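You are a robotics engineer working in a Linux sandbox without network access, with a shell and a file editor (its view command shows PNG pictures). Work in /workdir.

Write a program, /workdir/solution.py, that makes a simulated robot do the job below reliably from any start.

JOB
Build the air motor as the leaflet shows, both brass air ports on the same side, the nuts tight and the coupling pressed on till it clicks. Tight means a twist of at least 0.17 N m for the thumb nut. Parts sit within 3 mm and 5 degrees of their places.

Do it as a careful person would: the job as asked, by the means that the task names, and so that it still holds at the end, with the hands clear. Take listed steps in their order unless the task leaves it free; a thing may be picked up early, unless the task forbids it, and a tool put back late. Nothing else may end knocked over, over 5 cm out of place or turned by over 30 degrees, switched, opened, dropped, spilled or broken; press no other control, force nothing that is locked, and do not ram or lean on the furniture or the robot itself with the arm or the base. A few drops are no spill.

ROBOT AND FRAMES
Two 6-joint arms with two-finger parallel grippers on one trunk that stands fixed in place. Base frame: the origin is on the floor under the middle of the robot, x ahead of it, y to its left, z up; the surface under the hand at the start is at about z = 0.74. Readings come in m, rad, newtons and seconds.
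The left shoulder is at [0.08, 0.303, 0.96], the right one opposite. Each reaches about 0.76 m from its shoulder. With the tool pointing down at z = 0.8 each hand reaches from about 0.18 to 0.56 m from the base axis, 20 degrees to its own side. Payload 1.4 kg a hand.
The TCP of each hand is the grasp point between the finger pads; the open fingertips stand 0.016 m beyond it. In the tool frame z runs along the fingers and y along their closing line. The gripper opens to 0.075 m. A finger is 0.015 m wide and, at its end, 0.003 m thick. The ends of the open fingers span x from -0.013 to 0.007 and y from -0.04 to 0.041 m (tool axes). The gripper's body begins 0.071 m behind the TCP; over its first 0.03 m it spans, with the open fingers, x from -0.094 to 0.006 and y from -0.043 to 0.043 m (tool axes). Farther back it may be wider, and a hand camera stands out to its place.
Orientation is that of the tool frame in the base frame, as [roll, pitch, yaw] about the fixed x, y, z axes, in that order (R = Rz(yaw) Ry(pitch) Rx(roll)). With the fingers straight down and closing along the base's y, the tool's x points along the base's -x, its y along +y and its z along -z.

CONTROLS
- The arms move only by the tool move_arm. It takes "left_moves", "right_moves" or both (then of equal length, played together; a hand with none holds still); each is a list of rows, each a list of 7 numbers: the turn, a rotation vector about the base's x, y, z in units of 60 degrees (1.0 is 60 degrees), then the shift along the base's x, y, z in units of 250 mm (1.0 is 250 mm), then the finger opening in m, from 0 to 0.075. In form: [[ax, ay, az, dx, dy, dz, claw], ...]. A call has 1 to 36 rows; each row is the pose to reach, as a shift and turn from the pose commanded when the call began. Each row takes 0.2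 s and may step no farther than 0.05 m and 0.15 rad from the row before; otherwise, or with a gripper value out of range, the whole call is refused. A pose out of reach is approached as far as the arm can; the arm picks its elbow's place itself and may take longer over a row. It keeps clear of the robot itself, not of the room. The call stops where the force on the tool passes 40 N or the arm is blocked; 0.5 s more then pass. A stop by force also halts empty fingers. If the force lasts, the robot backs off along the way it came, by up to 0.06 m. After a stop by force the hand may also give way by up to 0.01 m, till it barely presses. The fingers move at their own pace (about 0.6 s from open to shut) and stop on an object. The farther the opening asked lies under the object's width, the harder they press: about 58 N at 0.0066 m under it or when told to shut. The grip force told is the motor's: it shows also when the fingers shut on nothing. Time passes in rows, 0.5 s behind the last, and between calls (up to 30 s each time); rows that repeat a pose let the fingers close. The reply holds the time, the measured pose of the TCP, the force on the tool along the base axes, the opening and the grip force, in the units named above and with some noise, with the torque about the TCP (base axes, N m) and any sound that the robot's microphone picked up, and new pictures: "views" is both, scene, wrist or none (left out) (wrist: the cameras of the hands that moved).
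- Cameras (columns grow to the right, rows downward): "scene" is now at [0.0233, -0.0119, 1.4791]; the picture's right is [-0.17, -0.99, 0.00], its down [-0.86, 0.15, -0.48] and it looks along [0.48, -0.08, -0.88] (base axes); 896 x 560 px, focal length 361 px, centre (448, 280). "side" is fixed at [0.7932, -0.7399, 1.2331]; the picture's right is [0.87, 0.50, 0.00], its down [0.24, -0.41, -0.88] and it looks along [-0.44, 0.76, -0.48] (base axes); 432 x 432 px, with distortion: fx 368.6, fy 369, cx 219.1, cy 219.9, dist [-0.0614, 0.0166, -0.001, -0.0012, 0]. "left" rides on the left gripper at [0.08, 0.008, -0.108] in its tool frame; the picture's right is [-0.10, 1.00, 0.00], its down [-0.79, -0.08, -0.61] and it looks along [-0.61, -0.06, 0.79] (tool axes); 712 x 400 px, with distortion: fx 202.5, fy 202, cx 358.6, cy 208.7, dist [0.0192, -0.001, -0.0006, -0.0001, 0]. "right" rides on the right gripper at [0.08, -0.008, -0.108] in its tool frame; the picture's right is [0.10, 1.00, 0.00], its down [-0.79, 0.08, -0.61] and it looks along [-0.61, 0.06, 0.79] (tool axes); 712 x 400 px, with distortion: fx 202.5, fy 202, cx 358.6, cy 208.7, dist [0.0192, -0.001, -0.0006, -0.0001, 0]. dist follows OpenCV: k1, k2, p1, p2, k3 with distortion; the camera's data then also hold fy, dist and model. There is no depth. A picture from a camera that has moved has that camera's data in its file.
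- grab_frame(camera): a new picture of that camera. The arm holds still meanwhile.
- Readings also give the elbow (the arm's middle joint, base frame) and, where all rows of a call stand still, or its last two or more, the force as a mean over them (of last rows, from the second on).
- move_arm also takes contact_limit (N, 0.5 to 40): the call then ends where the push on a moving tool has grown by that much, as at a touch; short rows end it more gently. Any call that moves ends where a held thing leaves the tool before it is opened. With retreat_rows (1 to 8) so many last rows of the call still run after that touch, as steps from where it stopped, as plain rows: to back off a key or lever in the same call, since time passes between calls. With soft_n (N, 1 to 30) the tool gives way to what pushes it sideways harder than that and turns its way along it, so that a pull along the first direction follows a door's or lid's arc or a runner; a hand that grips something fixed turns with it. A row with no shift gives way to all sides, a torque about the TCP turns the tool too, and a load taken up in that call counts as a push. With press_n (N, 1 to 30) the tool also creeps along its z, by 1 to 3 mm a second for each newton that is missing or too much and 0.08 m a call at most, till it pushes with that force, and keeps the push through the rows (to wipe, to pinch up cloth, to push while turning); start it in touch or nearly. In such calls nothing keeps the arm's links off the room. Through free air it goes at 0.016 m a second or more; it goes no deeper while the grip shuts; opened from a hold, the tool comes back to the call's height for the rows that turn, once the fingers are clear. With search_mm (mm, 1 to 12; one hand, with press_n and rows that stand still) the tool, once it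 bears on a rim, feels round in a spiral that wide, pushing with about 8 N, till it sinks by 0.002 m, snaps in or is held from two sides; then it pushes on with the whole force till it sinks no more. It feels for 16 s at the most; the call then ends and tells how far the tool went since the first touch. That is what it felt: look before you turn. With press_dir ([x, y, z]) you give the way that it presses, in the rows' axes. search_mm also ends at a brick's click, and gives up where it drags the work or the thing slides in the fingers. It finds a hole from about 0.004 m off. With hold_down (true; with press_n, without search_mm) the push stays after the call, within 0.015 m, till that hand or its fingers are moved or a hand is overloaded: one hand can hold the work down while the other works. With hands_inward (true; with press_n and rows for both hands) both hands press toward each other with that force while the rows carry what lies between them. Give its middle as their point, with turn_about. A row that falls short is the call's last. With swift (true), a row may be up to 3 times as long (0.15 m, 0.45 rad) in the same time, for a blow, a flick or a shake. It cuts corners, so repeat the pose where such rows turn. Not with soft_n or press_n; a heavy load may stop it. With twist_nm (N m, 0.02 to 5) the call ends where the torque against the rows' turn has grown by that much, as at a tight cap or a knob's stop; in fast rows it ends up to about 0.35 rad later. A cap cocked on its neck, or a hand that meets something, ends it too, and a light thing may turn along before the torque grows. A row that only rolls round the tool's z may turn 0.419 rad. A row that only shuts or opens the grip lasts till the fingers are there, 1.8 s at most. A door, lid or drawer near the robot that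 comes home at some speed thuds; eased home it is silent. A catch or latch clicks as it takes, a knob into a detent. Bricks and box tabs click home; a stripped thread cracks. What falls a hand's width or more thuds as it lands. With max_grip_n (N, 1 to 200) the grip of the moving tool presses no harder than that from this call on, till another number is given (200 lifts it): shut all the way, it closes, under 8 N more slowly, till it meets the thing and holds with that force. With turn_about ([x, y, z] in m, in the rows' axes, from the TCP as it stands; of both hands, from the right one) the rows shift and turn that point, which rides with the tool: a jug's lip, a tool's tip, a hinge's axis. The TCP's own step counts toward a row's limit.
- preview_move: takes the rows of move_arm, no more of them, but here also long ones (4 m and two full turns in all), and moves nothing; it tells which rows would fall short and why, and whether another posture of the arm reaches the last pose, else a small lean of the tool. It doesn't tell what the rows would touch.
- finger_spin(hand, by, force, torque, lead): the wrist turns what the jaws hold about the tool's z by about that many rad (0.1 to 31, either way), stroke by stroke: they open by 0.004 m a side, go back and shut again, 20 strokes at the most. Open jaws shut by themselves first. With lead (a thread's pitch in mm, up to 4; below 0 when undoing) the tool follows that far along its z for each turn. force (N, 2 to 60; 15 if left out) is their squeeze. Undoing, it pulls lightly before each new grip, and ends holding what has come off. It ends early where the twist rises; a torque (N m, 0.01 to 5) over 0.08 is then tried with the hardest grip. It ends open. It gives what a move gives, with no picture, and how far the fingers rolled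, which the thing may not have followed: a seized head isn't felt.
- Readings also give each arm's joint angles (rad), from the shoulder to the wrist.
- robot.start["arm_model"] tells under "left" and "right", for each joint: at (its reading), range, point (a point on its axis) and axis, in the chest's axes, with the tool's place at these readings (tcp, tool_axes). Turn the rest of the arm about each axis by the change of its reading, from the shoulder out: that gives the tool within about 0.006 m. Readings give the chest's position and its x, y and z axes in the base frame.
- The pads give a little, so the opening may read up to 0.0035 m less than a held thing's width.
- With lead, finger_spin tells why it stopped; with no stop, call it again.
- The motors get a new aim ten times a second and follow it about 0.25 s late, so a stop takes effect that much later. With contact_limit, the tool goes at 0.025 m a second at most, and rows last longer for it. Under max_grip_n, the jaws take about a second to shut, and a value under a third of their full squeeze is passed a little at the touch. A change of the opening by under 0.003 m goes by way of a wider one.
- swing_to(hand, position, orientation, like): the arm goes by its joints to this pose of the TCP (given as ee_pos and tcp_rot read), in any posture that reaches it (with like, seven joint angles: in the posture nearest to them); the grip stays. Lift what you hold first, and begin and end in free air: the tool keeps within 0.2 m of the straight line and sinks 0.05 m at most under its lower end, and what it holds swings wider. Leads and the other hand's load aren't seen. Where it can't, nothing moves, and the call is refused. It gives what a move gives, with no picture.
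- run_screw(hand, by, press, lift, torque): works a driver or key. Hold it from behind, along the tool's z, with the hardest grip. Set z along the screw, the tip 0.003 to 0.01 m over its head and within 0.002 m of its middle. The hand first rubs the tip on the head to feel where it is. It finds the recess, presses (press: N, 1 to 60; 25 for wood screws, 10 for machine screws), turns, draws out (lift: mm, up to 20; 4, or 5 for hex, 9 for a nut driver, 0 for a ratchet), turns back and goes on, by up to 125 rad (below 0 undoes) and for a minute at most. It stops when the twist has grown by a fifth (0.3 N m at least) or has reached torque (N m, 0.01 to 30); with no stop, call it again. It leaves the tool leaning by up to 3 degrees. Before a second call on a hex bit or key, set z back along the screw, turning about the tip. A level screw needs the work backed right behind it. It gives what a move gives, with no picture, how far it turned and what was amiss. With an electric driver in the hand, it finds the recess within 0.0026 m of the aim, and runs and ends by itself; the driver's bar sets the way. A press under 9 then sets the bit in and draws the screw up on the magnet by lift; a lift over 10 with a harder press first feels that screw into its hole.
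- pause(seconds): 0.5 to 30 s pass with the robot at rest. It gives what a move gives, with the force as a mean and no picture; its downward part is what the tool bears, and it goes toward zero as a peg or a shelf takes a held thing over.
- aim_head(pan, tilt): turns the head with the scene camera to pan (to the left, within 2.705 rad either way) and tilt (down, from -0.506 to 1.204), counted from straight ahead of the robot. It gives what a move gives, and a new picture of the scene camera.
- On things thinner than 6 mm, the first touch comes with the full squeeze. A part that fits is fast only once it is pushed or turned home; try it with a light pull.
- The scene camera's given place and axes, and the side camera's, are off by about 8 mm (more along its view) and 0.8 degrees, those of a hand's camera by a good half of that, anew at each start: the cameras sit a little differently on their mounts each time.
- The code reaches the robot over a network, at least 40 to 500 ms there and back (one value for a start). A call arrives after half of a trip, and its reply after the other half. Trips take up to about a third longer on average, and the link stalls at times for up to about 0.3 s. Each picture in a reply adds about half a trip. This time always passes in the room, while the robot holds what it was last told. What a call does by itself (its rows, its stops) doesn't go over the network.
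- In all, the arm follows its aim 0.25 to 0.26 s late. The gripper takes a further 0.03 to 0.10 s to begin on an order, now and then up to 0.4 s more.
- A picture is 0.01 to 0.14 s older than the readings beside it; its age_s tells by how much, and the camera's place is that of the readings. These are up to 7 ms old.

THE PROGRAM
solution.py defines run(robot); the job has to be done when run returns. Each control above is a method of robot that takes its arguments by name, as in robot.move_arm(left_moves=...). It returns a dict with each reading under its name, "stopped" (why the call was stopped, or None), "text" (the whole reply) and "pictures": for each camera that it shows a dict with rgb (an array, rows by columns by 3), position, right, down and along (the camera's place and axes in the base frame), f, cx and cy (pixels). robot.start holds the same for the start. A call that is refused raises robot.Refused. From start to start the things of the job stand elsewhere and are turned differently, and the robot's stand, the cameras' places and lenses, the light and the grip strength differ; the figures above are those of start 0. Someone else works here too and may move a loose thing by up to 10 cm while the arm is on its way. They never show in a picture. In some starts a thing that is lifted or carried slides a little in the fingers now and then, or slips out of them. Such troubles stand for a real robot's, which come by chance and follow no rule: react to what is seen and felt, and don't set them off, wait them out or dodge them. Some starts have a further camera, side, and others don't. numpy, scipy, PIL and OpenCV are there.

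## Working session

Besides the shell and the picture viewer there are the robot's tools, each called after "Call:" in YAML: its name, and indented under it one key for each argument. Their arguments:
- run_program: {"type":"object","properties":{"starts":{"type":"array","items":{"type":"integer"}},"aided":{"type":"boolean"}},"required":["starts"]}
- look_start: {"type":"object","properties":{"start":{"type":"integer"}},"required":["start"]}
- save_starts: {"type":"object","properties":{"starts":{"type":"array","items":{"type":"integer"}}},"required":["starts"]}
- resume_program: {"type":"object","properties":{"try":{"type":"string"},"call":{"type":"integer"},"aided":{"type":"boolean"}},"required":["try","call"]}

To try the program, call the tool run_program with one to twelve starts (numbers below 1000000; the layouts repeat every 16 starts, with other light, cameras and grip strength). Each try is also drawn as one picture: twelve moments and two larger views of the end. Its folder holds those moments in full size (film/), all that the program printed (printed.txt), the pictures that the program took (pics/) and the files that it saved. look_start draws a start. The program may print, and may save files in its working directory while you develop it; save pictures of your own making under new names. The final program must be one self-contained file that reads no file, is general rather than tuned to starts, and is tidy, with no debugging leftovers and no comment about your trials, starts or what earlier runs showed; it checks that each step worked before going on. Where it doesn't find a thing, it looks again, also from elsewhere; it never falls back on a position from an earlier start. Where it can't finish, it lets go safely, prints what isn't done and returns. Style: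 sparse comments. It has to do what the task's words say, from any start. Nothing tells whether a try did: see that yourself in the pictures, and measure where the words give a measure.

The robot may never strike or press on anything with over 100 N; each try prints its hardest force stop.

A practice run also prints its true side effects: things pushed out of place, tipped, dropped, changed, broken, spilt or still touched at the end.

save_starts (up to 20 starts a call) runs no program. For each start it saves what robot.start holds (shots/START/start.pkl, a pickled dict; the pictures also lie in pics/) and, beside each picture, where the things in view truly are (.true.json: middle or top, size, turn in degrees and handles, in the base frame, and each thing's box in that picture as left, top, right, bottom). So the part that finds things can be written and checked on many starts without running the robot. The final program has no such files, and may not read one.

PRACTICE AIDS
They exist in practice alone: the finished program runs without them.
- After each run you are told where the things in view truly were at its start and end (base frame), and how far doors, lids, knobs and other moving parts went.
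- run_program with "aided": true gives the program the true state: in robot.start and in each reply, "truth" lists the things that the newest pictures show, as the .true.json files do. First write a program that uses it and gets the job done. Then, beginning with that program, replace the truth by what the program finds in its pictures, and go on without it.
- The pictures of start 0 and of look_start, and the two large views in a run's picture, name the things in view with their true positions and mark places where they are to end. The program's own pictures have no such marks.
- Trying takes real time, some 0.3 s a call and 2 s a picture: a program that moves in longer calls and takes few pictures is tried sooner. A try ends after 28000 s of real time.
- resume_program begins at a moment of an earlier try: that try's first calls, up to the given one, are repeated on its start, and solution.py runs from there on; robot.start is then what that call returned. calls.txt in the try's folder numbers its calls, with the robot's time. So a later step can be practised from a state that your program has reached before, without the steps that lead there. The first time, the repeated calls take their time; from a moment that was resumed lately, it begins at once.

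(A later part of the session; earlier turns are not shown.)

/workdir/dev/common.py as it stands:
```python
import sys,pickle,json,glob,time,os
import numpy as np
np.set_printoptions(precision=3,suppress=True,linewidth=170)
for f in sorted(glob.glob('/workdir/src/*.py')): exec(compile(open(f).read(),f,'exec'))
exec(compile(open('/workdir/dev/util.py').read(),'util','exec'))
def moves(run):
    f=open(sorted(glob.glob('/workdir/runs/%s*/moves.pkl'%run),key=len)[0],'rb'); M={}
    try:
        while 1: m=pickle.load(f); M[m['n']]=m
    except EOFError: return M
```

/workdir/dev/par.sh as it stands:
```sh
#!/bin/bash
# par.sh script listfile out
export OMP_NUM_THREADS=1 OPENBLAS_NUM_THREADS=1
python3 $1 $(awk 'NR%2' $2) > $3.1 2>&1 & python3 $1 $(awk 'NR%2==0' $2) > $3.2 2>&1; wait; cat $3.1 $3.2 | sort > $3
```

```bash
cd /workdir && cat dev/hook.py dev/util.py dev/replay.py; cat src/a_geom.py | head -60
```

```text
# ---- dev hook
np.set_printoptions(precision=3,suppress=True,linewidth=170)
_log=open('dev.log','a',buffering=1)
_tl=open('truth.jsonl','a',buffering=1); RING=[]
class Spy:
    def __init__(s,robot,n=0): s.r=robot; s.n=n; s.start=robot.start; s.Refused=robot.Refused; s.clock=0; s.truth=None; s.all={}
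    def __getattr__(s,k):
        f=getattr(s.r,k)
        def g(**kw):
            r=f(**kw); s.n+=1; s.clock=r.get('clock',s.clock); s.truth=r.get('truth',s.truth); s.all.update({(t['name'],*np.round(t['centre'][:2],2)):t for t in r.get('truth',[])})
            if r.get('truth'): print(json.dumps([s.n,s.clock,[[t['name'].split()[-1],t['centre'],t.get('yaw'),t.get('tilt'),t['foot_top_z']] for t in r['truth']]]),file=_tl)
            extra=[l for l in r['text'].split('\n') if not l.startswith(('left_','right_','clock','chest','head','left joints','right joints','truth'))]
            if k!='grab_frame' and (extra or r['stopped']): note('  <%s>'%k,extra)
            return r
        return g
SPY=None
def note(*w):
    print('%4d %6.1f'%(SPY.n,SPY.clock),*w,file=_log)
    if w[0] in ('TROUBLE','FAILED'):
        for n,b in RING: open('v%04d.pkl'%n,'wb').write(b)
        RING.clear(); checkpoint(SPY.job,'trouble')
_fit=Scene.fit
def err(t):
    if not SPY.truth or "rack" in t.name: return ''
    c=apply(t.pose(),[0,-0.0015*(t.name in('base','cylinder')),t.shape.height/2]); L=[x for x in SPY.truth if x['name'].split()[-1]==t.name]
    if not L: return '?'
    x=min(L,key=lambda x:norm(c-x['centre'])); return 'E%s%s z%.0f-%.0f'%(t.name[:2],mm(c-x['centre']),*(np.array(x['foot_top_z'])*1e3-740))+(' t%s'%x['tilt'] if x['tilt'] else '')+(' y%.0f'%(wrap(heading(t.pose())-x['yaw']*DEG,t.shape.period)/DEG) if t.shape.period else '')
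def _spyfit(s,view,wanted=(),extra=3):
    kw=dict(extra=extra)
    snap=io.BytesIO(); _P(snap).dump((s,view,wanted,kw)); open('v%04d.pkl'%SPY.n,'wb').write(snap.getvalue()) if SNAP else 0
    RING.append((SPY.n,snap.getvalue())); del RING[:-5]
    t0=time.time(); before=view.camera.pose(); rel={t:inv(before)@t.pose() for t in wanted}; found=_fit(s,view,wanted,**kw); after=view.camera.pose()
    outs=[Outline(view,t,s.things+s.tools) for t in dict.fromkeys([*found,*wanted])]
    note('  look',getattr(view.camera.parent,'side','head')[0],'%.1fs'%(time.time()-t0),' '.join('%s%s %.2f/%.2f/%.0f'%(t.name[:4],'*'*(t in wanted),m.share,m.tint,m.surprise) for t,m in found.items()),'MISS' if set(wanted)-set(found) else '',*[t.name for t in wanted if t not in found],
         *['| d%s %s'%(t.name[:3],f6(twist(rel[t],inv(after)@t.pose()))) for t in wanted[:1]],*[err(t) for t in wanted[:2]])
    cv2.imwrite('raw%04d.png'%SPY.n,view.rgb[...,::-1]) if SNAP else 0; cv2.imwrite('o%04d.jpg'%SPY.n,draw(view,[(o,o.rel) for o in outs if len(o.P)]),[1,90])
    return found
Scene.fit=_spyfit
SNAP=False
_play=Arm.play
def _spyplay(s,commands,opening=None,**kw):
    r=_play(s,commands,opening,**kw)
    with open('moves.pkl','ab') as f: pickle.dump(dict(n=SPY.n,side=s.side,cmd=s.command,read=s.tool.reading,F=r[s.side+'_wrist_force'],Tq=r[s.side+'_torque'],held=s.held and s.held.name,kw=kw,true=s.pose()),f)
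    return r
Arm.play=_spyplay
def checkpoint(job,name=''):
    save(job,'ck%d.pkl'%SPY.n); note('CHECKPOINT',SPY.n,name)
def from_truth(job,T):
    sc=job.scene
    for n in 'base cylinder plate rotor nut coupling bearing vane'.split():
        for t in T.get(n,[]):
            Tt=pose(rz(t['yaw']*DEG),[*t['centre'][:2],t['foot_top_z'][0]])
            if n in('base','cylinder'): Tt=Tt@pose(None,[0,0.0015,0])
            sc.add(n,Tt,spread([0.6,0.6,0.05 if n not in('bearing','vane') else 0.3],[0.05,0.05,0.5 if SHAPES[n].period else 0.01] if n!='vane' else [1.5,1,1]))
    v=np.mean([t['centre'] for t in T['vane']],0); a=rz(T['vane'][0]['yaw']*DEG)
    sc.add('vane rack',pose(a,[*v[:2],0.74]),spread([1,1,0.05],[0.05,0.05,0.5]))
    b=np.mean([t['centre'] for t in T['bearing']],0)
    sc.add('bearing rack',pose(a,np.r_[b[:2],0.74]+a@[0,0.03,0]),spread([1,1,0.05],[0.05,0.05,0.5]))
    sc.walls=np.array([[0.71+0.6*z,y,0.74+z] for z in np.arange(0,0.27,0.02) for y in np.arange(-0.2,0.2,0.02)])
def state(arm): 
    r=arm.reply; s=arm.side
    return 'read-cmd %s F %s Tq %s gap %.4f'%(mm(arm.tool.reading[:3,3]-arm.command[:3,3]),r[s+'_wrist_force'],r[s+'_torque'],r[s+'_finger_gap'])
def begin(robot,resume=None):
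    global SPY
    SPY=Spy(robot,int(resume.split('ck')[-1][:-4]) if resume else 0)
    SPY.job=load('/workdir/runs/'+resume,SPY) if resume else Job(SPY)
    return SPY.job
def draw(v,outs,s=2,box=None):
    im=cv2.resize(v.rgb[...,::-1],None,fx=s,fy=s,interpolation=cv2.INTER_CUBIC)
    for o,rel in outs:
        for p,w in zip(v.pixels(apply(rel,o.P)),o.weight): cv2.circle(im,tuple(np.round(((p+0.5)*s-0.5)*16).astype(int).tolist()),8*(s>3)+4,(0,0,255) if w>=1 else (0,255,255),-1,cv2.LINE_AA,4)
    return im if box is None else im[box[1]*s:box[3]*s,box[0]*s:box[2]*s]
def truth(r):
    T={}
    for t in r['truth']: T.setdefault(t['name'].split()[-1],[]).append(t)
    return T
def f6(d): return np.round(np.asarray(d)*[1e3,1e3,1e3,57.3,57.3,57.3],1).tolist()
def mm(p): return np.round(np.asarray(p)*1e3,1).tolist()
def show(T): return '%s yaw %.1f lean %.1f'%(mm(T[:3,3]),heading(T)/DEG,lean(T)/DEG)
class Fx:
    def __init__(s,T,shape=None,name=''): s.T=T; s.shape=shape; s.name=name
    def pose(s): return s.T
import pickle,io,time,json,os
class _P(pickle.Pickler):
    def persistent_id(s,o):
        if isinstance(o,Shape): return 'shape:'+[k for k,v in SHAPES.items() if v is o][0]
        if type(o).__name__=='Spy': return 'robot:'
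        if isinstance(o,type) and globals().get(o.__name__) is o and o.__module__==Scene.__module__: return 'class:'+o.__name__
        if isinstance(o,View): o.maps={}; o.__dict__.pop('oriented',None); o.__dict__.pop('tone',None)
class _U(pickle.Unpickler):
    robot=None
    def persistent_load(s,p):
        k,n=p.split(':'); return SHAPES[n] if k=='shape' else globals()[n] if k=='class' else s.robot
def save(o,path):
    with open(path,'wb') as f: _P(f).dump(o)
def load(path,robot=None):
    with open(path,'rb') as f:
        u=_U(f); u.robot=robot; return u.load()
# replays the pictures of a clean run through src/: python3 dev/replay.py 040_start212 [last picture]
exec(open('/workdir/dev/fake.py').read().split("def upgrade")[0])
import glob
RUN='/workdir/runs/'+sys.argv[1]; LAST=int(sys.argv[2]) if len(sys.argv)>2 else 9999; OUT=RUN+'/rp'; os.makedirs(OUT,exist_ok=True)
START=pickle.load(open('/workdir/shots/%s/start.pkl'%RUN.split('start')[-1],'rb'))
PICS=[p[:-4] for p in sorted(glob.glob(RUN+'/pics/*.png'),key=lambda p:int(os.path.basename(p).split('_')[0])) if not os.path.basename(p).startswith('000')]
MOUNT={s:inv(read_pose(START,s))@told_pose(START['pictures'][s]) for s in SHOULDER}
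class End(BaseException): pass
N=0
def note(*w): print('%4d'%N,*w,flush=True)
def nextpic(cam):
    global N
    while 1:
        if not PICS: raise End('no more pictures')
        p=PICS.pop(0); N=int(os.path.basename(p).split('_')[0])
        if N>LAST: raise End('last')
        if p.endswith(cam): break
        note('DIVERGED: skipped',os.path.basename(p),'wanted',cam)
    d=json.load(open(p+'.json')); d['rgb']=cv2.imread(p+'.png')[...,::-1].copy(); return d
R=Spy(); R.start=START; R.r={k:v for k,v in START.items() if k.startswith(('left_','right_'))}
Spy.aim_head=lambda s,**kw:{'pictures':{'scene':nextpic('scene')}}
def view(arm):
    d=nextpic(arm.side); T=told_pose(d)@inv(MOUNT[arm.side]); r=dict(R.r)
    r[arm.side+'_ee_pos']=T[:3,3]; r[arm.side+'_tcp_rot']=Rotation.from_matrix(T[:3,:3]).as_euler('xyz'); arm.tool.read(r)
    return View(d,arm.camera)
Arm.view=view
_co=Hands.close_on
def close_on(s,arm,thing,grip): s.robot.width=grip.width-0.001; s.holding=s.holding or grip is FLANKS; _co(arm,thing,grip)
Hands.close_on=close_on
_fit=Scene.fit
def spyfit(s,view,wanted=(),extra=3):
    save((s,view,wanted,dict(extra=extra)),OUT+'/v%04d.pkl'%N)
    before=view.camera.pose(); rel={t:inv(before)@t.pose() for t in wanted}; found=_fit(s,view,wanted,extra); after=view.camera.pose()
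    outs=[Outline(view,t,s.things+s.tools) for t in dict.fromkeys([*found,*wanted])]
    note('  look',getattr(view.camera.parent,'side','head')[0],' '.join('%s%s %.2f/%.2f/%.0f'%(t.name[:4],'*'*(t in wanted),m.share,m.tint,m.surprise) for t,m in found.items()),'MISS' if set(wanted)-set(found) else '',*[t.name for t in wanted if t not in found],
         *['| d%s %s at %s'%(t.name[:3],f6(twist(rel[t],inv(after)@t.pose())),mm(t.pose()[:3,3])) for t in wanted[:1]])
    cv2.imwrite(OUT+'/o%04d.jpg'%N,draw(view,[(o,o.rel) for o in outs if len(o.P)]),[1,90])
    return found
Scene.fit=spyfit
job=Job(R); R.job=job; job.holding=False
try:
    job.prepare(); save(job,OUT+'/ck%d.pkl'%N)
    for name,*step in job.steps(): note('STEP',name); job.attempt(*step); save(job,OUT+'/ck%d.pkl'%N)
except End as e: print('END',e)
"""Builds the air motor with two arms.

Every part is a small edge model. One Kalman filter holds the errors of both arms, the camera mounts
and the poses of all parts, and is corrected by fitting the models to the pictures.
"""
from contextlib import suppress

import cv2
import numpy as np
from scipy.spatial import ConvexHull
from scipy.spatial.transform import Rotation

MM = 1e-3
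DEG = np.pi / 180
TABLE = 0.74
UP = np.array([0.0, 0.0, 1.0])
DOWN = np.diag([-1.0, 1.0, -1.0])


# ---------------------------------------------------------------- poses

def rot(v):
    return cv2.Rodrigues(np.asarray(v, float))[0]


def rotvec(R):
    v = np.array([R[2, 1] - R[1, 2], R[0, 2] - R[2, 0], R[1, 0] - R[0, 1]]) / 2
    c = (np.trace(R) - 1) / 2
    return v / np.sinc(np.arctan2(norm(v), c) / np.pi) if c > -0.9 else Rotation.from_matrix(R).as_rotvec()


def rx(a):
    return rot([a, 0, 0])


def ry(a):
    return rot([0, a, 0])


def rz(a):
    return rot([0, 0, a])


def pose(R=None, p=(0, 0, 0)):
    T = np.eye(4)
    T[:3, 3] = p
    if R is not None:
        T[:3, :3] = R
    return T


def inv(T):
    return pose(T[:3, :3].T, -T[:3, :3].T @ T[:3, 3])


def apply(T, P):
    return np.asarray(P) @ T[:3, :3].T + T[:3, 3]


def shifted(T, d):
```

```bash
cd /workdir && chmod +x dev/par.sh && dev/par.sh dev/t_survey.py w/surveys.txt w/sv1.txt; cut -c1-200 w/sv1.txt
```

```text
033_start16   ok 23s worst roto 3.5 rms 1.7 headyaw [0 0 0] yaw [0 0 1] rack 0 n [7, 7] jump 8 sur 12 bz [25, 25] MISS:2
033_start18   ok 20s worst cyli 2.4 rms 1.3 headyaw [ 0 -1  0] yaw [ 0 -1 -1] rack 360 n [6, 7] jump 7 sur 8 bz [26, 26]
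033_start19   ok 18s worst roto 2.2 rms 1.5 headyaw [0 0 0] yaw [0 0 0] rack 360 n [7, 7] jump 7 sur 7 bz [26, 21]
033_start20   ok 21s worst coup 2.7 rms 1.5 headyaw [ 0  0 -1] yaw [ 0  0 -1] rack 360 n [7, 7] jump 6 sur 5 bz [26, 25] MISS:1 NOPIC:1
033_start21   ok 21s worst cyli 3.3 rms 2.0 headyaw [ 0  0 -1] yaw [-1  0 -1] rack 359 n [5, 6] jump 5 sur 6 bz [25, 16] MISS:1
033_start23   ok 19s worst coup 1.9 rms 1.1 headyaw [-1 -1 -2] yaw [-1  0  0] rack 360 n [7, 7] jump 8 sur 11 bz [26, 16]
033_start26   TROUBLE the plate is not to be seen 16s worst bear 8.4 rms 2.7 headyaw [ 0 -1 -1] yaw [0 0 0] rack 45 n [7, 7] jump 5 sur 2 bz [] MISS:2
033_start27   ok 21s worst coup 3.9 rms 1.8 headyaw [0 1 1] yaw [-1  0  0] rack 360 n [7, 7] jump 4 sur 4 bz [16, 16]
033_start30   ok 18s worst bear 1.6 rms 1.1 headyaw [ 0  0 -1] yaw [0 0 0] rack 0 n [7, 7] jump 4 sur 4 bz [25, 26] MISS:1 NOPIC:1
033_start31   ok 19s worst bear 1.1 rms 0.8 headyaw [1 0 0] yaw [0 0 0] rack 0 n [7, 7] jump 6 sur 6 bz [26, 22] NOPIC:1
037_start32   ok 21s worst roto 1.8 rms 1.0 headyaw [-1  0  0] yaw [0 0 0] rack 360 n [7, 6] jump 7 sur 4 bz [26, 26]
037_start33   TROUBLE the bearing is not to be seen 28s worst bear 8.7 rms 3.2 headyaw [0 1 1] yaw [0 0 0] rack 180 n [7, 7] jump 6 sur 7 bz [] NOPIC:14
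037_start34   ok 18s worst nut 3.0 rms 1.8 headyaw [0 0 0] yaw [0 0 0] rack 0 n [6, 7] jump 8 sur 8 bz [26, 26]
037_start36   ok 22s worst coup 2.5 rms 1.5 headyaw [1 1 0] yaw [0 0 0] rack 0 n [7, 7] jump 4 sur 13 bz [26, 25] MISS:1 NOPIC:1
037_start38   ok 21s worst base 3.9 rms 2.0 headyaw [0 0 1] yaw [0 0 0] rack 0 n [7, 7] jump 9 sur 4 bz [26, 16]
037_start40   ok 19s worst bear 2.2 rms 1.3 headyaw [ 0 -1  0] yaw [0 0 0] rack 360 n [7, 5] jump 7 sur 11 bz [26, 25]
037_start41   ok 26s worst coup 2.0 rms 1.3 headyaw [ 0 -1  0] yaw [0 0 0] rack 360 n [6, 7] jump 9 sur 6 bz [26, 16] MISS:1
037_start42   ok 18s worst nut 1.3 rms 0.7 headyaw [1 0 0] yaw [0 0 0] rack 45 n [7, 6] jump 5 sur 5 bz [25, 16]
037_start43   ok 21s worst coup 2.8 rms 1.4 headyaw [-1 -1  0] yaw [-1  0  0] rack 360 n [7, 7] jump 5 sur 7 bz [16, 16]
037_start44   ok 20s worst roto 2.2 rms 1.6 headyaw [-1  0 -1] yaw [-1  0 -1] rack 360 n [7, 6] jump 4 sur 6 bz [25, 25]
037_start45   ok 23s worst bear 5.8 rms 1.9 headyaw [0 1 0] yaw [0 0 0] rack 180 n [7, 7] jump 4 sur 5 bz [16, 16] MISS:1 NOPIC:1
037_start46   ok 19s worst vane 3.3 rms 2.0 headyaw [0 0 0] yaw [1 0 0] rack 1 n [7, 7] jump 6 sur 5 bz [26, 26] MISS:1 NOPIC:1
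038_start49   ok 14s worst plat 2.5 rms 1.1 headyaw [0 0 1] yaw [0 0 1] rack 0 n [7, 7] jump 6 sur 6 bz [26, 21]
038_start50   ok 14s worst vane 1.8 rms 1.0 headyaw [0 0 0] yaw [0 0 0] rack 0 n [7, 7] jump 6 sur 6 bz [26, 26]
038_start51   ok 12s worst vane 1.8 rms 1.3 headyaw [0 0 0] yaw [0 0 0] rack 0 n [7, 6] jump 10 sur 6 bz [26, 21]
038_start52   TROUBLE the rotor is not to be seen 13s worst bear 8.7 rms 3.5 headyaw [ 0  0 -1] yaw [ 0  0 -1] rack 360 n [7, 7] jump 7 sur 11 bz [] MISS:3 NOPIC:3
038_start53   ok 12s worst coup 1.4 rms 1.0 headyaw [0 0 0] yaw [0 0 0] rack 360 n [6, 7] jump 5 sur 6 bz [26, 16]
038_start54   ok 12s worst base 5.9 rms 3.5 headyaw [1 1 1] yaw [1 1 0] rack 1 n [7, 6] jump 7 sur 7 bz [26, 16]
038_start55   ok 12s worst coup 2.2 rms 1.2 headyaw [0 0 0] yaw [0 0 0] rack 0 n [7, 7] jump 10 sur 7 bz [26, 15]
038_start56   ok 11s worst bear 1.6 rms 0.9 headyaw [ 0 -1  0] yaw [0 0 0] rack 360 n [7, 6] jump 8 sur 5 bz [26, 26] MISS:1
038_start57   ok 14s worst bear 2.3 rms 1.3 headyaw [1 1 1] yaw [1 1 1] rack 0 n [6, 7] jump 4 sur 8 bz [26, 16]
038_start58   TROUBLE the plate is not to be seen 11s worst bear 11.8 rms 3.7 headyaw [ 0 -1  0] yaw [ 0  0 -1] rack 44 n [7, 5] jump 5 sur 5 bz [] MISS:2 NOPIC:1
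038_start59   ok 15s worst bear 12.2 rms 3.5 headyaw [0 0 0] yaw [0 0 0] rack 0 n [7, 7] jump 13 sur 11 bz [17, 16] MISS:1
038_start63   TROUBLE the rotor is not to be seen 11s worst bear 10.1 rms 3.0 headyaw [0 0 0] yaw [1 0 0] rack 0 n [7, 7] jump 6 sur 6 bz [] MISS:2
039_start53   ok 15s worst coup 1.5 rms 1.0 headyaw [0 0 0] yaw [0 0 0] rack 360 n [6, 7] jump 5 sur 12 bz [26, 16]
039_start54   ok 14s worst base 5.7 rms 3.5 headyaw [1 1 1] yaw [1 1 1] rack 1 n [7, 6] jump 8 sur 5 bz [25, 16]
039_start56   ok 14s worst base 1.6 rms 0.8 headyaw [0 0 0] yaw [0 0 0] rack 360 n [7, 6] jump 7 sur 6 bz [26, 26] MISS:1
039_start59   ok 17s worst coup 2.5 rms 1.1 headyaw [-1  0  0] yaw [-1  0  0] rack 360 n [7, 7] jump 7 sur 3 bz [16, 16] MISS:1
039_start64   ok 14s worst roto 2.0 rms 1.0 headyaw [-1  0  0] yaw [0 0 0] rack 0 n [7, 7] jump 8 sur 5 bz [26, 25]
039_start65   ok 16s worst plat 2.8 rms 1.4 headyaw [1 1 1] yaw [0 0 1] rack 0 n [7, 7] jump 6 sur 3 bz [26, 21]
039_start66   ok 22s worst cyli 3.7 rms 1.7 headyaw [ 0 -1  0] yaw [ 0 -1 -1] rack 360 n [7, 7] jump 11 sur 8 bz [26, 26]
039_start67   ok 22s worst bear 1.8 rms 1.1 headyaw [1 1 0] yaw [0 1 0] rack 0 n [7, 7] jump 3 sur 9 bz [26, 21] MISS:1
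039_start71   ok 23s worst coup 2.1 rms 1.3 headyaw [-1 -1  0] yaw [-1  0  0] rack 360 n [7, 6] jump 6 sur 10 bz [26, 16]
039_start74   ok 20s worst nut 3.5 rms 1.8 headyaw [-1 -1 -1] yaw [ 0  0 -1] rack 45 n [7, 5] jump 4 sur 2 bz [26, 16]
039_start76   TROUBLE the rotor is not to be seen 21s worst bear 6.8 rms 2.7 headyaw [0 1 0] yaw [0 0 0] rack 360 n [7, 7] jump 3 sur 4 bz [] MISS:2 NOPIC:1
039_start77   ok 23s worst roto 4.2 rms 2.4 headyaw [-1 -1 -1] yaw [0 0 0] rack 360 n [6, 6] jump 5 sur 4 bz [21, 16] MISS:1 NOPIC:1
040_start208  ok 18s worst roto 2.9 rms 1.3 headyaw [-1  0  0] yaw [0 0 0] rack 0 n [7, 7] jump 9 sur 9 bz [26, 26]
040_start209  ok 22s worst plat 2.8 rms 1.4 headyaw [0 0 0] yaw [0 0 0] rack 360 n [7, 7] jump 4 sur 6 bz [26, 21]
040_start210  ok 20s worst vane 1.8 rms 1.0 headyaw [ 0 -1  0] yaw [0 0 0] rack 360 n [7, 6] jump 7 sur 8 bz [26, 26]
040_start211  ok 22s worst roto 4.4 rms 2.5 headyaw [-1 -1 -1] yaw [0 0 0] rack 360 n [7, 7] jump 6 sur 5 bz [25, 21] MISS:1
040_start212  ok 22s worst coup 2.3 rms 1.1 headyaw [0 0 0] yaw [0 0 0] rack 360 n [7, 6] jump 7 sur 8 bz [26, 26] MISS:1
040_start213  ok 22s worst vane 1.2 rms 0.8 headyaw [0 0 0] yaw [0 0 0] rack 360 n [6, 7] jump 5 sur 4 bz [26, 16]
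040_start214  ok 22s worst base 3.0 rms 1.6 headyaw [0 0 0] yaw [0 0 0] rack 0 n [7, 6] jump 7 sur 8 bz [26, 16]
040_start215  ok 21s worst coup 2.5 rms 1.4 headyaw [-1  0 -1] yaw [-1 -1 -1] rack 360 n [7, 7] jump 8 sur 4 bz [26, 16]
040_start216  ok 21s worst base 2.2 rms 1.4 headyaw [ 0 -1  0] yaw [ 0 -1  0] rack 360 n [7, 6] jump 6 sur 5 bz [26, 26] MISS:1
040_start217  ok 23s worst bear 1.8 rms 1.0 headyaw [1 1 1] yaw [1 1 0] rack 0 n [6, 7] jump 6 sur 5 bz [25, 16]
040_start218  ok 19s worst cyli 1.7 rms 1.2 headyaw [1 1 1] yaw [1 0 0] rack 45 n [6, 6] jump 10 sur 4 bz [26, 16] MISS:1
040_start219  ok 23s worst coup 2.9 rms 1.3 headyaw [0 0 1] yaw [0 0 0] rack 0 n [7, 7] jump 5 sur 4 bz [15, 16] MISS:1
044_start212  ok 18s worst coup 2.2 rms 1.1 headyaw [0 0 0] yaw [ 0  0 -1] rack 360 n [7, 7] jump 7 sur 11 bz [26, 26] MISS:1 NOPIC:1
```

```bash
cd /workdir && export OMP_NUM_THREADS=1; (python3 dev/t_survey.py -v 033_start26 038_start63 > /tmp/a.txt 2>&1 &  python3 dev/t_survey.py -v 039_start76 038_start58 > /tmp/b.txt 2>&1; wait); cut -c1-200 /tmp/a.txt /tmp/b.txt
```

```text
    TRUE [354 389  16] [410 332  26]
      hole 1 4.6 0.95
      hole -1 4.2 0.48
    look 1 h cyli* 0.90/0.68/0 plat* 0.89/0.88/0 bear* 0.88/0.55/0 bear* 0.77/0.59/0 base* 0.92/0.69/0 coup* 0.91/0.50/0 nut* 0.92/0.65/0 nut* 0.90/0.65/0 roto* 0.84/0.44/0 vane* 0.77/0.35/0 bear* 0.8
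    look 2 l cyli 0.90/0.53/2 base 0.86/0.61/1 coup 0.90/0.51/1 nut 0.94/0.62/0 roto 0.80/0.43/0 plat 0.87/0.83/0 nut 0.92/0.60/0  | [359 387  18] 1 [419 334  20] 0
    look 3 r plat 0.90/0.75/1 base 0.81/0.58/1 coup 0.86/0.65/0 roto 0.87/0.24/1 nut 0.86/0.64/0 vane 0.92/0.01/1 vane 0.91/0.01/0  | [359 387  18] 1 [419 333  20] 0
    look 4 l cyli* 0.89/0.88/2 plat 0.90/0.91/1 base 0.94/0.42/0 coup 0.94/0.66/0 roto 0.86/0.32/1 nut 0.92/0.51/0  | [358 387  18] 1 [418 334  20] 0
    look 5 r nut* 0.93/0.87/0 nut 0.89/0.77/0 vane 0.92/0.22/1 vane 0.93/0.56/0 vane 0.93/0.47/0 vane 0.96/0.32/0  | [357 387  18] 2 [417 334  20] 0
    look 6 l base* 0.77/0.50/2 nut 0.93/0.86/2 coup 0.86/0.66/0  | [357 387  18] 2 [417 334  20] 0
    look 7 l nut 0.94/0.82/0 nut 0.89/0.92/1 vane* 0.71/0.06/0 vane 0.93/0.73/0 vane 0.94/0.70/0 vane 0.91/0.62/0  | [357 387  18] 2 [417 334  20] 0
    look 8 l vane* 0.93/0.73/0 vane* 0.94/0.70/0 vane* 0.91/0.63/0 vane* 0.94/0.42/0  | [357 387  18] 2 [417 334  20] 0
    look 9 l  MISS plate | [357 387  18] 2 [417 334  20] 0
    look 10 l nut 0.92/0.82/0 MISS plate | [357 387  18] 2 [417 334  20] 0
033_start26   TROUBLE the plate is not to be seen 20s worst bear 8.4 rms 2.7 headyaw [ 0 -1 -1] yaw [0 0 0] rack 45 n [7, 7] jump 5 sur 2 bz [] MISS:2
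    TRUE [525 245  26] [528 312  21]
      hole 1 3.6 0.93
      hole -1 3.6 0.66
    look 1 h cyli* 0.94/0.81/1 plat* 0.93/0.87/0 bear* 0.81/0.53/0 bear* 0.83/0.37/1 base* 0.88/0.75/0 nut* 0.84/0.73/0 roto* 0.82/0.40/1 coup* 0.91/0.52/0 nut* 0.85/0.66/0 vane* 0.82/0.36/0 bear* 0.8
    look 2 l cyli 0.91/0.82/4 plat 0.86/0.89/1 base 0.87/0.44/1 nut 0.91/0.67/1 nut 0.87/0.55/0 coup 0.85/0.54/0 roto 0.73/0.40/4  | [529 256  19] 0 [527 319  22] 26
      hole 1 3.2 0.96
      hole -1 3.2 0.69
    look 3 r cyli 0.91/0.89/1 plat 0.83/0.85/3 roto 0.82/0.29/3 nut 0.66/0.72/0 coup 0.80/0.54/0 nut 0.81/0.56/0 bear 0.78/0.44/1  | [530 255  19] 0 [528 318  22] 26
      hole 1 4.4 0.95
      hole -1 8.2 0.28
    look 4 l cyli* 0.90/0.89/2 coup 0.88/0.67/0 roto 0.82/0.28/2 bear 0.70/0.44/1  | [530 254  19] 0 [527 317  21] 26
      hole 1 0.0 0.00
      hole -1 7.9 0.67
    look 5 r nut* 0.88/0.88/1 base 0.81/0.57/3 vane 0.87/0.67/2 vane 0.96/0.95/1 bear 0.92/0.30/4  | [529 254  19] 0 [527 317  21] 26
      hole 1 4.4 0.57
      hole -1 4.9 0.73
    look 6 r base 0.82/0.53/2 coup 0.79/0.63/0 nut 0.87/0.79/1 vane* 0.49/0.31/1 roto 0.78/0.26/0 bear 0.80/0.39/2  | [529 254  19] 0 [527 317  21] 26
    look 7 r vane* 0.91/0.74/1 vane* 0.89/0.64/1 vane* 0.90/0.61/0 vane* 0.85/0.58/0  | [529 254  19] 0 [527 317  21] 26
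    look 8 r plat 0.84/0.91/1 cyli 0.76/0.86/1 nut* 0.81/0.84/0 base 0.82/0.49/1 nut 0.87/0.71/0 roto 0.73/0.24/1  | [529 254  19] 0 [527 317  21] 26
    look 9 l nut 0.88/0.90/1 base* 0.69/0.48/6  | [529 254  19] 0 [526 317  21] 26
      hole 1 9.0 0.94
      hole -1 9.4 0.34
    look 10 l base 0.89/0.47/2 bear* 0.77/0.23/4 coup 0.81/0.26/1  | [529 254  19] 0 [526 317  21] 26
    look 11 l coup 0.86/0.55/0 cyli 0.83/0.63/5 nut 0.92/0.75/1 MISS rotor | [529 254  19] 0 [526 316  21] 26
    look 12 l coup 0.88/0.59/0 nut 0.91/0.77/0 cyli 0.78/0.73/2 MISS rotor | [529 254  19] 0 [526 316  21] 26
038_start63   TROUBLE the rotor is not to be seen 22s worst bear 10.1 rms 3.0 headyaw [0 0 0] yaw [1 0 0] rack 0 n [7, 7] jump 6 sur 6 bz [] MISS:2
    TRUE [525 146  26] [525 195  26]
      hole 1 3.5 0.98
      hole -1 3.5 0.48
    look 1 h cyli* 0.94/0.68/0 plat* 0.91/0.92/0 bear* 0.81/0.53/0 bear* 0.79/0.58/0 base* 0.86/0.75/0 coup* 0.91/0.48/0 roto* 0.85/0.44/0 nut* 0.86/0.73/0 nut* 0.89/0.70/0 vane* 0.78/0.52/0 bear* 0.9
    look 2 l base 0.67/0.72/1 cyli 0.80/0.63/1 plat 0.71/0.83/2 roto 0.62/0.49/1 coup 0.79/0.40/0 nut 0.67/0.38/0 vane 0.83/0.24/0  | [522 147  21] 0 [521 196  21] 0
      hole 1 4.2 0.93
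      hole -1 4.0 0.84
    look 3 r cyli 0.93/0.91/2 plat 0.89/0.88/3 roto 0.89/0.26/2 coup 0.90/0.59/0 base 0.88/0.60/0 nut 0.91/0.68/0 bear 0.89/0.48/3  | [524 149  21] 0 [523 199  21] 0
    look 4 l cyli* 0.80/0.83/2 base 0.74/0.53/1 nut 0.77/0.60/0 coup 0.78/0.61/0 nut 0.73/0.29/0 vane 0.64/0.37/0  | [524 149  21] 0 [524 198  21] 0
    look 5 r base 0.90/0.47/1 nut 0.91/0.78/1 nut 0.92/0.82/0 vane* 0.80/0.60/4 vane 0.82/0.69/0 vane 0.94/0.71/0  | [525 148  21] 0 [524 198  21] 0
    look 6 r vane* 0.90/0.68/0 vane* 0.94/0.70/0 vane* 0.96/0.66/1 vane* 0.96/0.66/0  | [525 148  21] 0 [524 198  21] 0
    look 7 r plat* 0.88/0.93/1 base 0.91/0.42/4 coup 0.91/0.67/1 nut 0.91/0.74/1 roto 0.86/0.24/0 vane 0.75/0.42/0  | [525 148  21] 0 [524 198  21] 0
      hole 1 6.8 0.95
      hole -1 7.9 0.81
    look 8 r nut* 0.88/0.87/1 base 0.86/0.57/3 bear 0.92/0.49/2  | [525 148  21] 0 [524 197  21] 0
    look 9 l nut 0.85/0.76/0 plat 0.81/0.91/2 base* 0.60/0.75/3 vane 0.71/0.40/0 vane 0.85/0.57/0 vane 0.82/0.49/0  | [525 148  21] 0 [524 197  21] 0
      hole 1 10.3 0.80
      hole -1 8.6 0.31
    look 10 l base 0.72/0.49/1 nut 0.78/0.74/1 nut 0.82/0.73/0 bear* 0.83/0.47/1 vane 0.90/0.54/0 vane 0.61/0.35/0  | [525 148  21] 0 [525 197  21] 0
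      hole 1 10.0 0.87
      hole -1 7.9 0.24
    look 11 l base 0.71/0.55/1 nut 0.82/0.73/1 nut 0.80/0.74/0 bear 0.86/0.46/1 vane 0.83/0.56/0 MISS rotor | [525 148  21] 0 [525 197  21] 0
    NOPIC
      hole 1 10.0 0.87
      hole -1 7.9 0.23
    look 12 l base 0.71/0.55/0 nut 0.83/0.73/1 nut 0.81/0.74/0 bear 0.86/0.46/1 vane 0.84/0.56/0 MISS rotor | [525 148  21] 0 [525 197  21] 0
039_start76   TROUBLE the rotor is not to be seen 28s worst bear 6.8 rms 2.7 headyaw [0 1 0] yaw [0 0 0] rack 360 n [7, 7] jump 3 sur 4 bz [] MISS:2 NOPIC:1
    TRUE [354 389  16] [410 332  26]
      hole 1 3.9 0.97
      hole -1 3.6 0.35
    look 1 h cyli* 0.87/0.65/1 plat* 0.85/0.83/0 bear* 0.80/0.51/0 bear* 0.65/0.57/0 base* 0.87/0.69/1 coup* 0.88/0.43/0 nut* 0.87/0.58/0 roto* 0.77/0.45/0 nut* 0.87/0.58/0 vane* 0.81/0.37/0 bear* 0.8
      hole 1 5.6 0.98
      hole -1 4.1 0.54
    look 2 l cyli 0.91/0.63/5 plat 0.84/0.91/0 coup 0.88/0.52/0 nut 0.92/0.56/0 nut 0.92/0.58/0 base 0.86/0.57/0 bear 0.93/0.59/0  | [365 393  18] 1 [426 341  18] 0
      hole 1 4.4 0.96
      hole -1 3.5 0.90
    look 3 r cyli 0.91/0.85/1 coup 0.81/0.53/1 roto 0.70/0.31/2 base 0.82/0.65/2 bear 0.88/0.48/0  | [364 391  18] 1 [425 339  18] 0
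    look 4 l cyli* 0.91/0.85/3 plat 0.87/0.90/1 base 0.93/0.45/2 coup 0.90/0.63/0 roto 0.84/0.31/1 nut 0.82/0.48/0  | [362 391  18] 1 [423 339  18] 0
    look 5 r nut* 0.91/0.86/1 nut 0.80/0.75/0 vane 0.90/0.22/3 vane 0.84/0.52/1 vane 0.88/0.34/0 vane 0.95/0.03/0  | [362 391  17] 1 [423 338  18] 0
      hole 1 0.0 0.00
      hole -1 7.2 0.46
    look 6 l base* 0.72/0.50/4 nut 0.91/0.85/2 cyli 0.89/0.94/2 coup 0.81/0.65/1 roto 0.83/0.31/2 bear 0.87/0.34/1  | [361 391  17] 1 [422 338  17] 0
    look 7 l nut 0.88/0.90/1 nut 0.89/0.80/2 vane* 0.61/0.19/2 vane 0.94/0.73/0 vane 0.88/0.69/0 vane 0.87/0.56/0  | [361 391  17] 1 [422 338  17] 0
    look 8 l vane* 0.93/0.72/0 vane* 0.88/0.68/0 vane* 0.87/0.56/0 vane* 0.93/0.40/0  | [361 391  17] 1 [422 338  17] 0
    look 9 l nut 0.87/0.85/1 MISS plate | [361 391  17] 1 [422 338  17] 0
    NOPIC
    look 10 l  MISS plate | [361 391  17] 1 [422 338  17] 0
038_start58   TROUBLE the plate is not to be seen 19s worst bear 11.8 rms 3.7 headyaw [ 0 -1  0] yaw [ 0  0 -1] rack 44 n [7, 5] jump 5 sur 5 bz [] MISS:2 NOPIC:1
```

```bash
cd /workdir && python3 - <<'E'
import cv2,numpy as np
ims=[cv2.imread('/tmp/sv/%s.jpg'%n) for n in ('033_start26_09','038_start63_11','039_start76_11','038_start58_09')]
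ims=[cv2.resize(i[i.shape[0]//2:],None,fx=0.6,fy=0.6,interpolation=cv2.INTER_AREA) for i in ims]
cv2.imwrite('w/a.png',np.vstack([np.hstack(ims[:2]),np.hstack(ims[2:])]))
E
```

```text
(no output)
```

View /workdir/w/a.png

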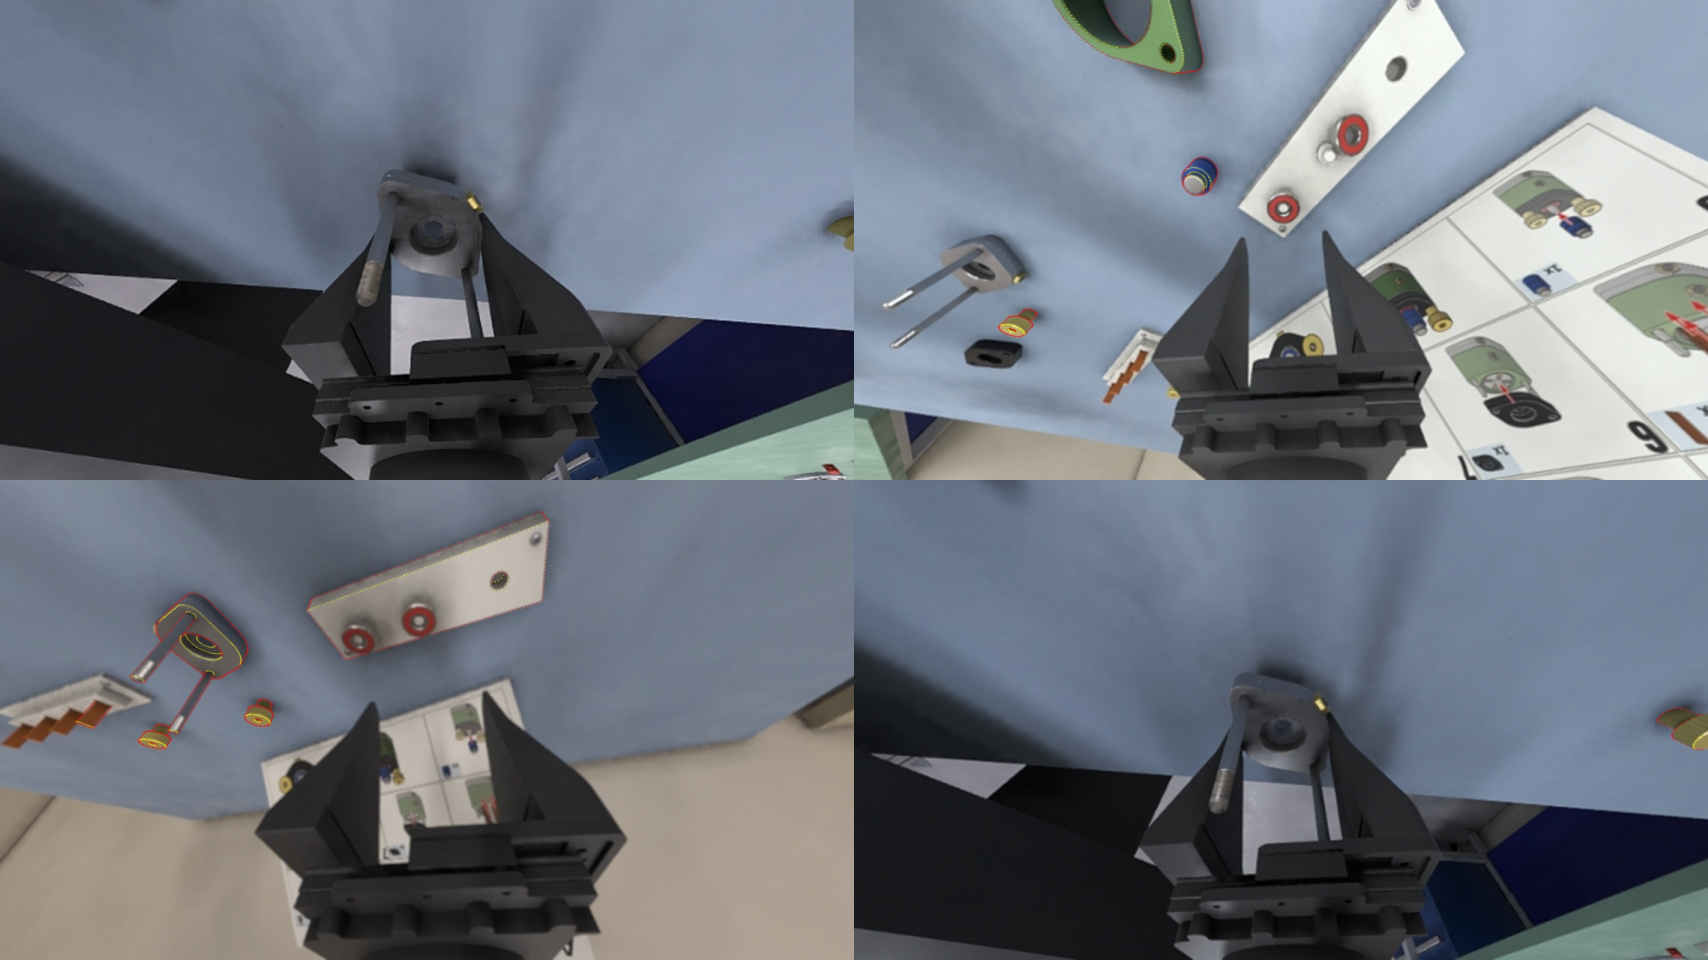

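```bash
cd /workdir; cat runs/040_start212/printed.txt | head -30; wc -l runs/040_start212/calls.txt; tail -5 runs/040_start212/calls.txt | cut -c1-200; ls runs/040_start212/rp | grep ck; ls runs/040_start212/pics | grep png | sort -n | tail -50 | tr '\n' ' '; cat dev/fake.py; ls runs/040_start212
```

```text
Stopped, since no hand can take the bearing. Not done: the upper bearing, starting nut 1, starting nut 2, running down nut 1, running down nut 2, tightening nut 1, tightening nut 2, the coupling.
550 runs/040_start212/calls.txt
546 922.1 s aim_head
547 937.8 s aim_head
548 952.8 s aim_head
549 969.8 s aim_head
550 983.6 s aim_head
ck49.pkl
414_right.png 417_right.png 421_right.png 424_right.png 427_right.png 431_right.png 440_right.png 443_left.png 446_left.png 451_left.png 457_left.png 459_left.png 462_left.png 466_left.png 472_left.png 476_right.png 479_right.png 483_right.png 486_right.png 488_right.png 492_right.png 505_right.png 508_left.png 511_left.png 515_left.png 518_left.png 522_left.png 525_left.png 529_left.png 533_left.png 535_left.png 539_left.png 549_left.png 556_left.png 558_left.png 560_left.png 569_left.png 571_left.png 573_left.png 581_left.png 583_left.png 584_left.png 586_left.png 588_left.png 590_left.png 596_scene.png 597_scene.png 598_scene.png 599_scene.png 600_scene.png # offline kinematic stand-in: python3 dev/fake.py RUN/ckN.pkl ...
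exec(open('/workdir/dev/common.py').read())
import traceback
LOG=[]
def note(*w): LOG.append(' '.join(map(str,w)))
def state(arm): return ''
class Spy:
    class Refused(Exception): pass
    def __init__(s): s.t=0; s.n=0; s.width=0.02; s.tq=0
    def move_arm(s,**kw):
        s.n+=1
        for arm in s.job.arms:
            rows=kw.get(arm.side+'_moves')
            if not rows: continue
            assert len(rows)<=36; last=np.zeros(7)
            for r in np.array(rows):
                assert norm(r[3:6]-last[3:6])*0.25<=0.05 and norm(rotvec(rot(r[:3]*60*DEG)@rot(last[:3]*60*DEG).T))<=0.15*(3 if kw.get('swift') else 1) and 0<=r[6]<=0.075,(r,last); last=r
            T=pose(rot(last[:3]*60*DEG)@arm.command[:3,:3],arm.command[:3,3]+last[3:6]*0.25); s.t+=0.2*len(rows)+0.6
            q=joints(arm.side,T)
            if q is not None and arm.load:
                Tt=arm.tool.true_pose(q); force=arm.load*Tt[2,:3]; point=apply(arm.held.rel,arm.held.shape.middle)
                T=forward(arm.side,q-jacobian(arm.side,q).T@np.r_[force,np.cross(point,force)]/STIFFNESS)
            s.r[arm.side+'_ee_pos']=T[:3,3]; s.r[arm.side+'_tcp_rot']=Rotation.from_matrix(T[:3,:3]).as_euler('xyz')
            s.r[arm.side+'_finger_gap']=last[6] or s.width; s.r[arm.side+'_torque']=[0,0,0.6]
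        s.r['stopped']='twist' if 'twist_nm' in kw and s.job.holding else None; s.r['text']='snap'
        return dict(s.r)
    def pause(s,**kw): return dict(s.r)
    def swing_to(s,hand,position,orientation): s.r[hand+'_ee_pos']=np.array(position); s.r[hand+'_tcp_rot']=np.array(orientation); return dict(s.r)
def upgrade(job):
    job.base=job.scene.all('base')[0]; job.sought=None
    for a in job.arms: a.adrift=False; a.failures=[]
    for t in job.scene.things: t.parent=t.parent or job.world
    W=job.scene.walls; job.scene.walls=leaning_box(W[W[:,2]<TABLE+0.001,:2])
class M: merit=1; share=1
def fake():
    Scene.fit=lambda s,view,wanted=(),extra=3:{t:M for t in wanted}
    Scene.has_moved=lambda *a:False
    Arm.view=lambda s:None
    Bench.take_stock=lambda s:None
    co=Hands.close_on
    def close_on(s,arm,thing,grip): s.robot.width=grip.width; s.holding=getattr(s,'holding',0) or grip is FLANKS; co(arm,thing,grip)
    Hands.close_on=close_on
fake(); TRIES=1
def play(job,tag,verbose=False):
    upgrade(job); R=job.robot; R.job=job; R.r={}; job.holding=False
    for a in job.arms: R.r.update({k:v for k,v in a.reply.items() if k.startswith(a.side)})
    LOG.clear(); t0=time.time(); name='site'
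    try:
        job.choose_site()
        for name,*step in job.steps(): note('STEP',name); job.attempt(*step)
        job.clear_hands(); res='ok'
    except Exception as e:
        res='FAILED %s: %r'%(name,e)
        if not isinstance(e,Trouble) or verbose: traceback.print_exc()
    picks=[l.split() for l in LOG if l.startswith('PICK')]
    print(tag,res,'%.0fs cpu, %.0fs, %d calls'%(time.time()-t0,R.t,R.n),mm(job.site[:2,3]),' '.join('%s%s%.0f'%(p[1][:2],p[2][0].upper(),180-float(p[10])) for p in picks),'relays',LOG.count('RELAY'),flush=True)
    if verbose: print('\n'.join(l for l in LOG if not l.startswith('  ')))
    return res
if __name__=='__main__':
    for p in sys.argv[1:]:
        if p!='-v': play(load(p,Spy()),p.split('/')[-2],'-v' in sys.argv)
calls.txt
film
film.png
pics
printed.txt
rp
solution.py
```

```bash
cd /workdir && cat dev/common.py; sed -n 495,550p runs/040_start212/calls.txt | cut -c1-60 | tr '\n' ';'; cat dev/t_lie.py | head -30
```

```text
import sys,pickle,json,glob,time,os
import numpy as np
np.set_printoptions(precision=3,suppress=True,linewidth=170)
for f in sorted(glob.glob('/workdir/src/*.py')): exec(compile(open(f).read(),f,'exec'))
exec(compile(open('/workdir/dev/util.py').read(),'util','exec'))
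def moves(run):
    f=open(sorted(glob.glob('/workdir/runs/%s*/moves.pkl'%run),key=len)[0],'rb'); M={}
    try:
        while 1: m=pickle.load(f); M[m['n']]=m
    except EOFError: return M
495 843.8 s move_arm;496 848.6 s move_arm;497 849.6 s move_arm;498 850.6 s move_arm;499 852.3 s move_arm;500 853.5 s move_arm;501 853.5 s grab_frame;502 856.0 s move_arm;503 857.8 s move_arm;504 859.0 s move_arm;505 860.0 s move_arm;506 861.7 s move_arm;507 862.6 s move_arm;508 862.7 s grab_frame;509 864.8 s pause;510 864.9 s grab_frame;511 867.3 s move_arm;512 867.4 s grab_frame;513 869.5 s move_arm;514 871.5 s move_arm;515 872.7 s move_arm;516 877.6 s move_arm;517 878.6 s move_arm;518 880.2 s move_arm;519 881.2 s move_arm;520 881.3 s grab_frame;521 883.3 s pause;522 883.4 s grab_frame;523 885.5 s move_arm;524 885.6 s grab_frame;525 887.9 s move_arm;526 889.9 s move_arm;527 891.3 s move_arm;528 896.1 s move_arm;529 897.4 s move_arm;530 899.1 s move_arm;531 900.1 s move_arm;532 900.1 s grab_frame;533 902.3 s pause;534 902.4 s grab_frame;535 903.2 s grab_frame;536 905.4 s pause;537 905.5 s grab_frame;538 909.5 s move_arm;539 909.6 s grab_frame;540 912.2 s pause;541 912.3 s grab_frame;542 914.4 s move_arm;543 915.4 s move_arm;544 916.8 s move_arm;545 921.1 s move_arm;546 922.1 s aim_head;547 937.8 s aim_head;548 952.8 s aim_head;549 969.8 s aim_head;550 983.6 s aim_head;exec(open('/workdir/dev/common.py').read())
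run,ck,kind=sys.argv[1:4]
job=load('/workdir/runs/%s/ck%s.pkl'%(run,ck)); ims=[]
for n in map(int,sys.argv[4:]):
    sc,view,wanted,kw=load('/workdir/runs/%s/v%04d.pkl'%(run,n))
    th=wanted[0] if len(wanted)==1 and wanted[0].name==kind else sc.all(kind)[0]; others=[t for t in sc.things if t is not th]+sc.tools
    region=job.top*(norm(GRID-apply(th.pose(),th.shape.middle)[:2])<0.25); t0=time.time()
    ms=detect(view,kind,others,region,4,True)
    print(n,'%.1fs'%(time.time()-t0),[(mm(apply(m.place,th.shape.middle)),np.round(-m.place[2,:3],2),round(m.share,2),round(m.score,2)) for m in ms])
    if ms:
        m=ms[0]; c=view.project(apply(m.place,th.shape.middle)).astype(int); x,y=np.clip(c-55,0,view.size-110); b=(x,y,x+110,y+110)
        ims.append(np.vstack([draw(view,[],4,b),draw(view,[(m.outline,m.rel)],4,b)]))
cv2.imwrite('/workdir/w/a.png',np.hstack(ims))
```

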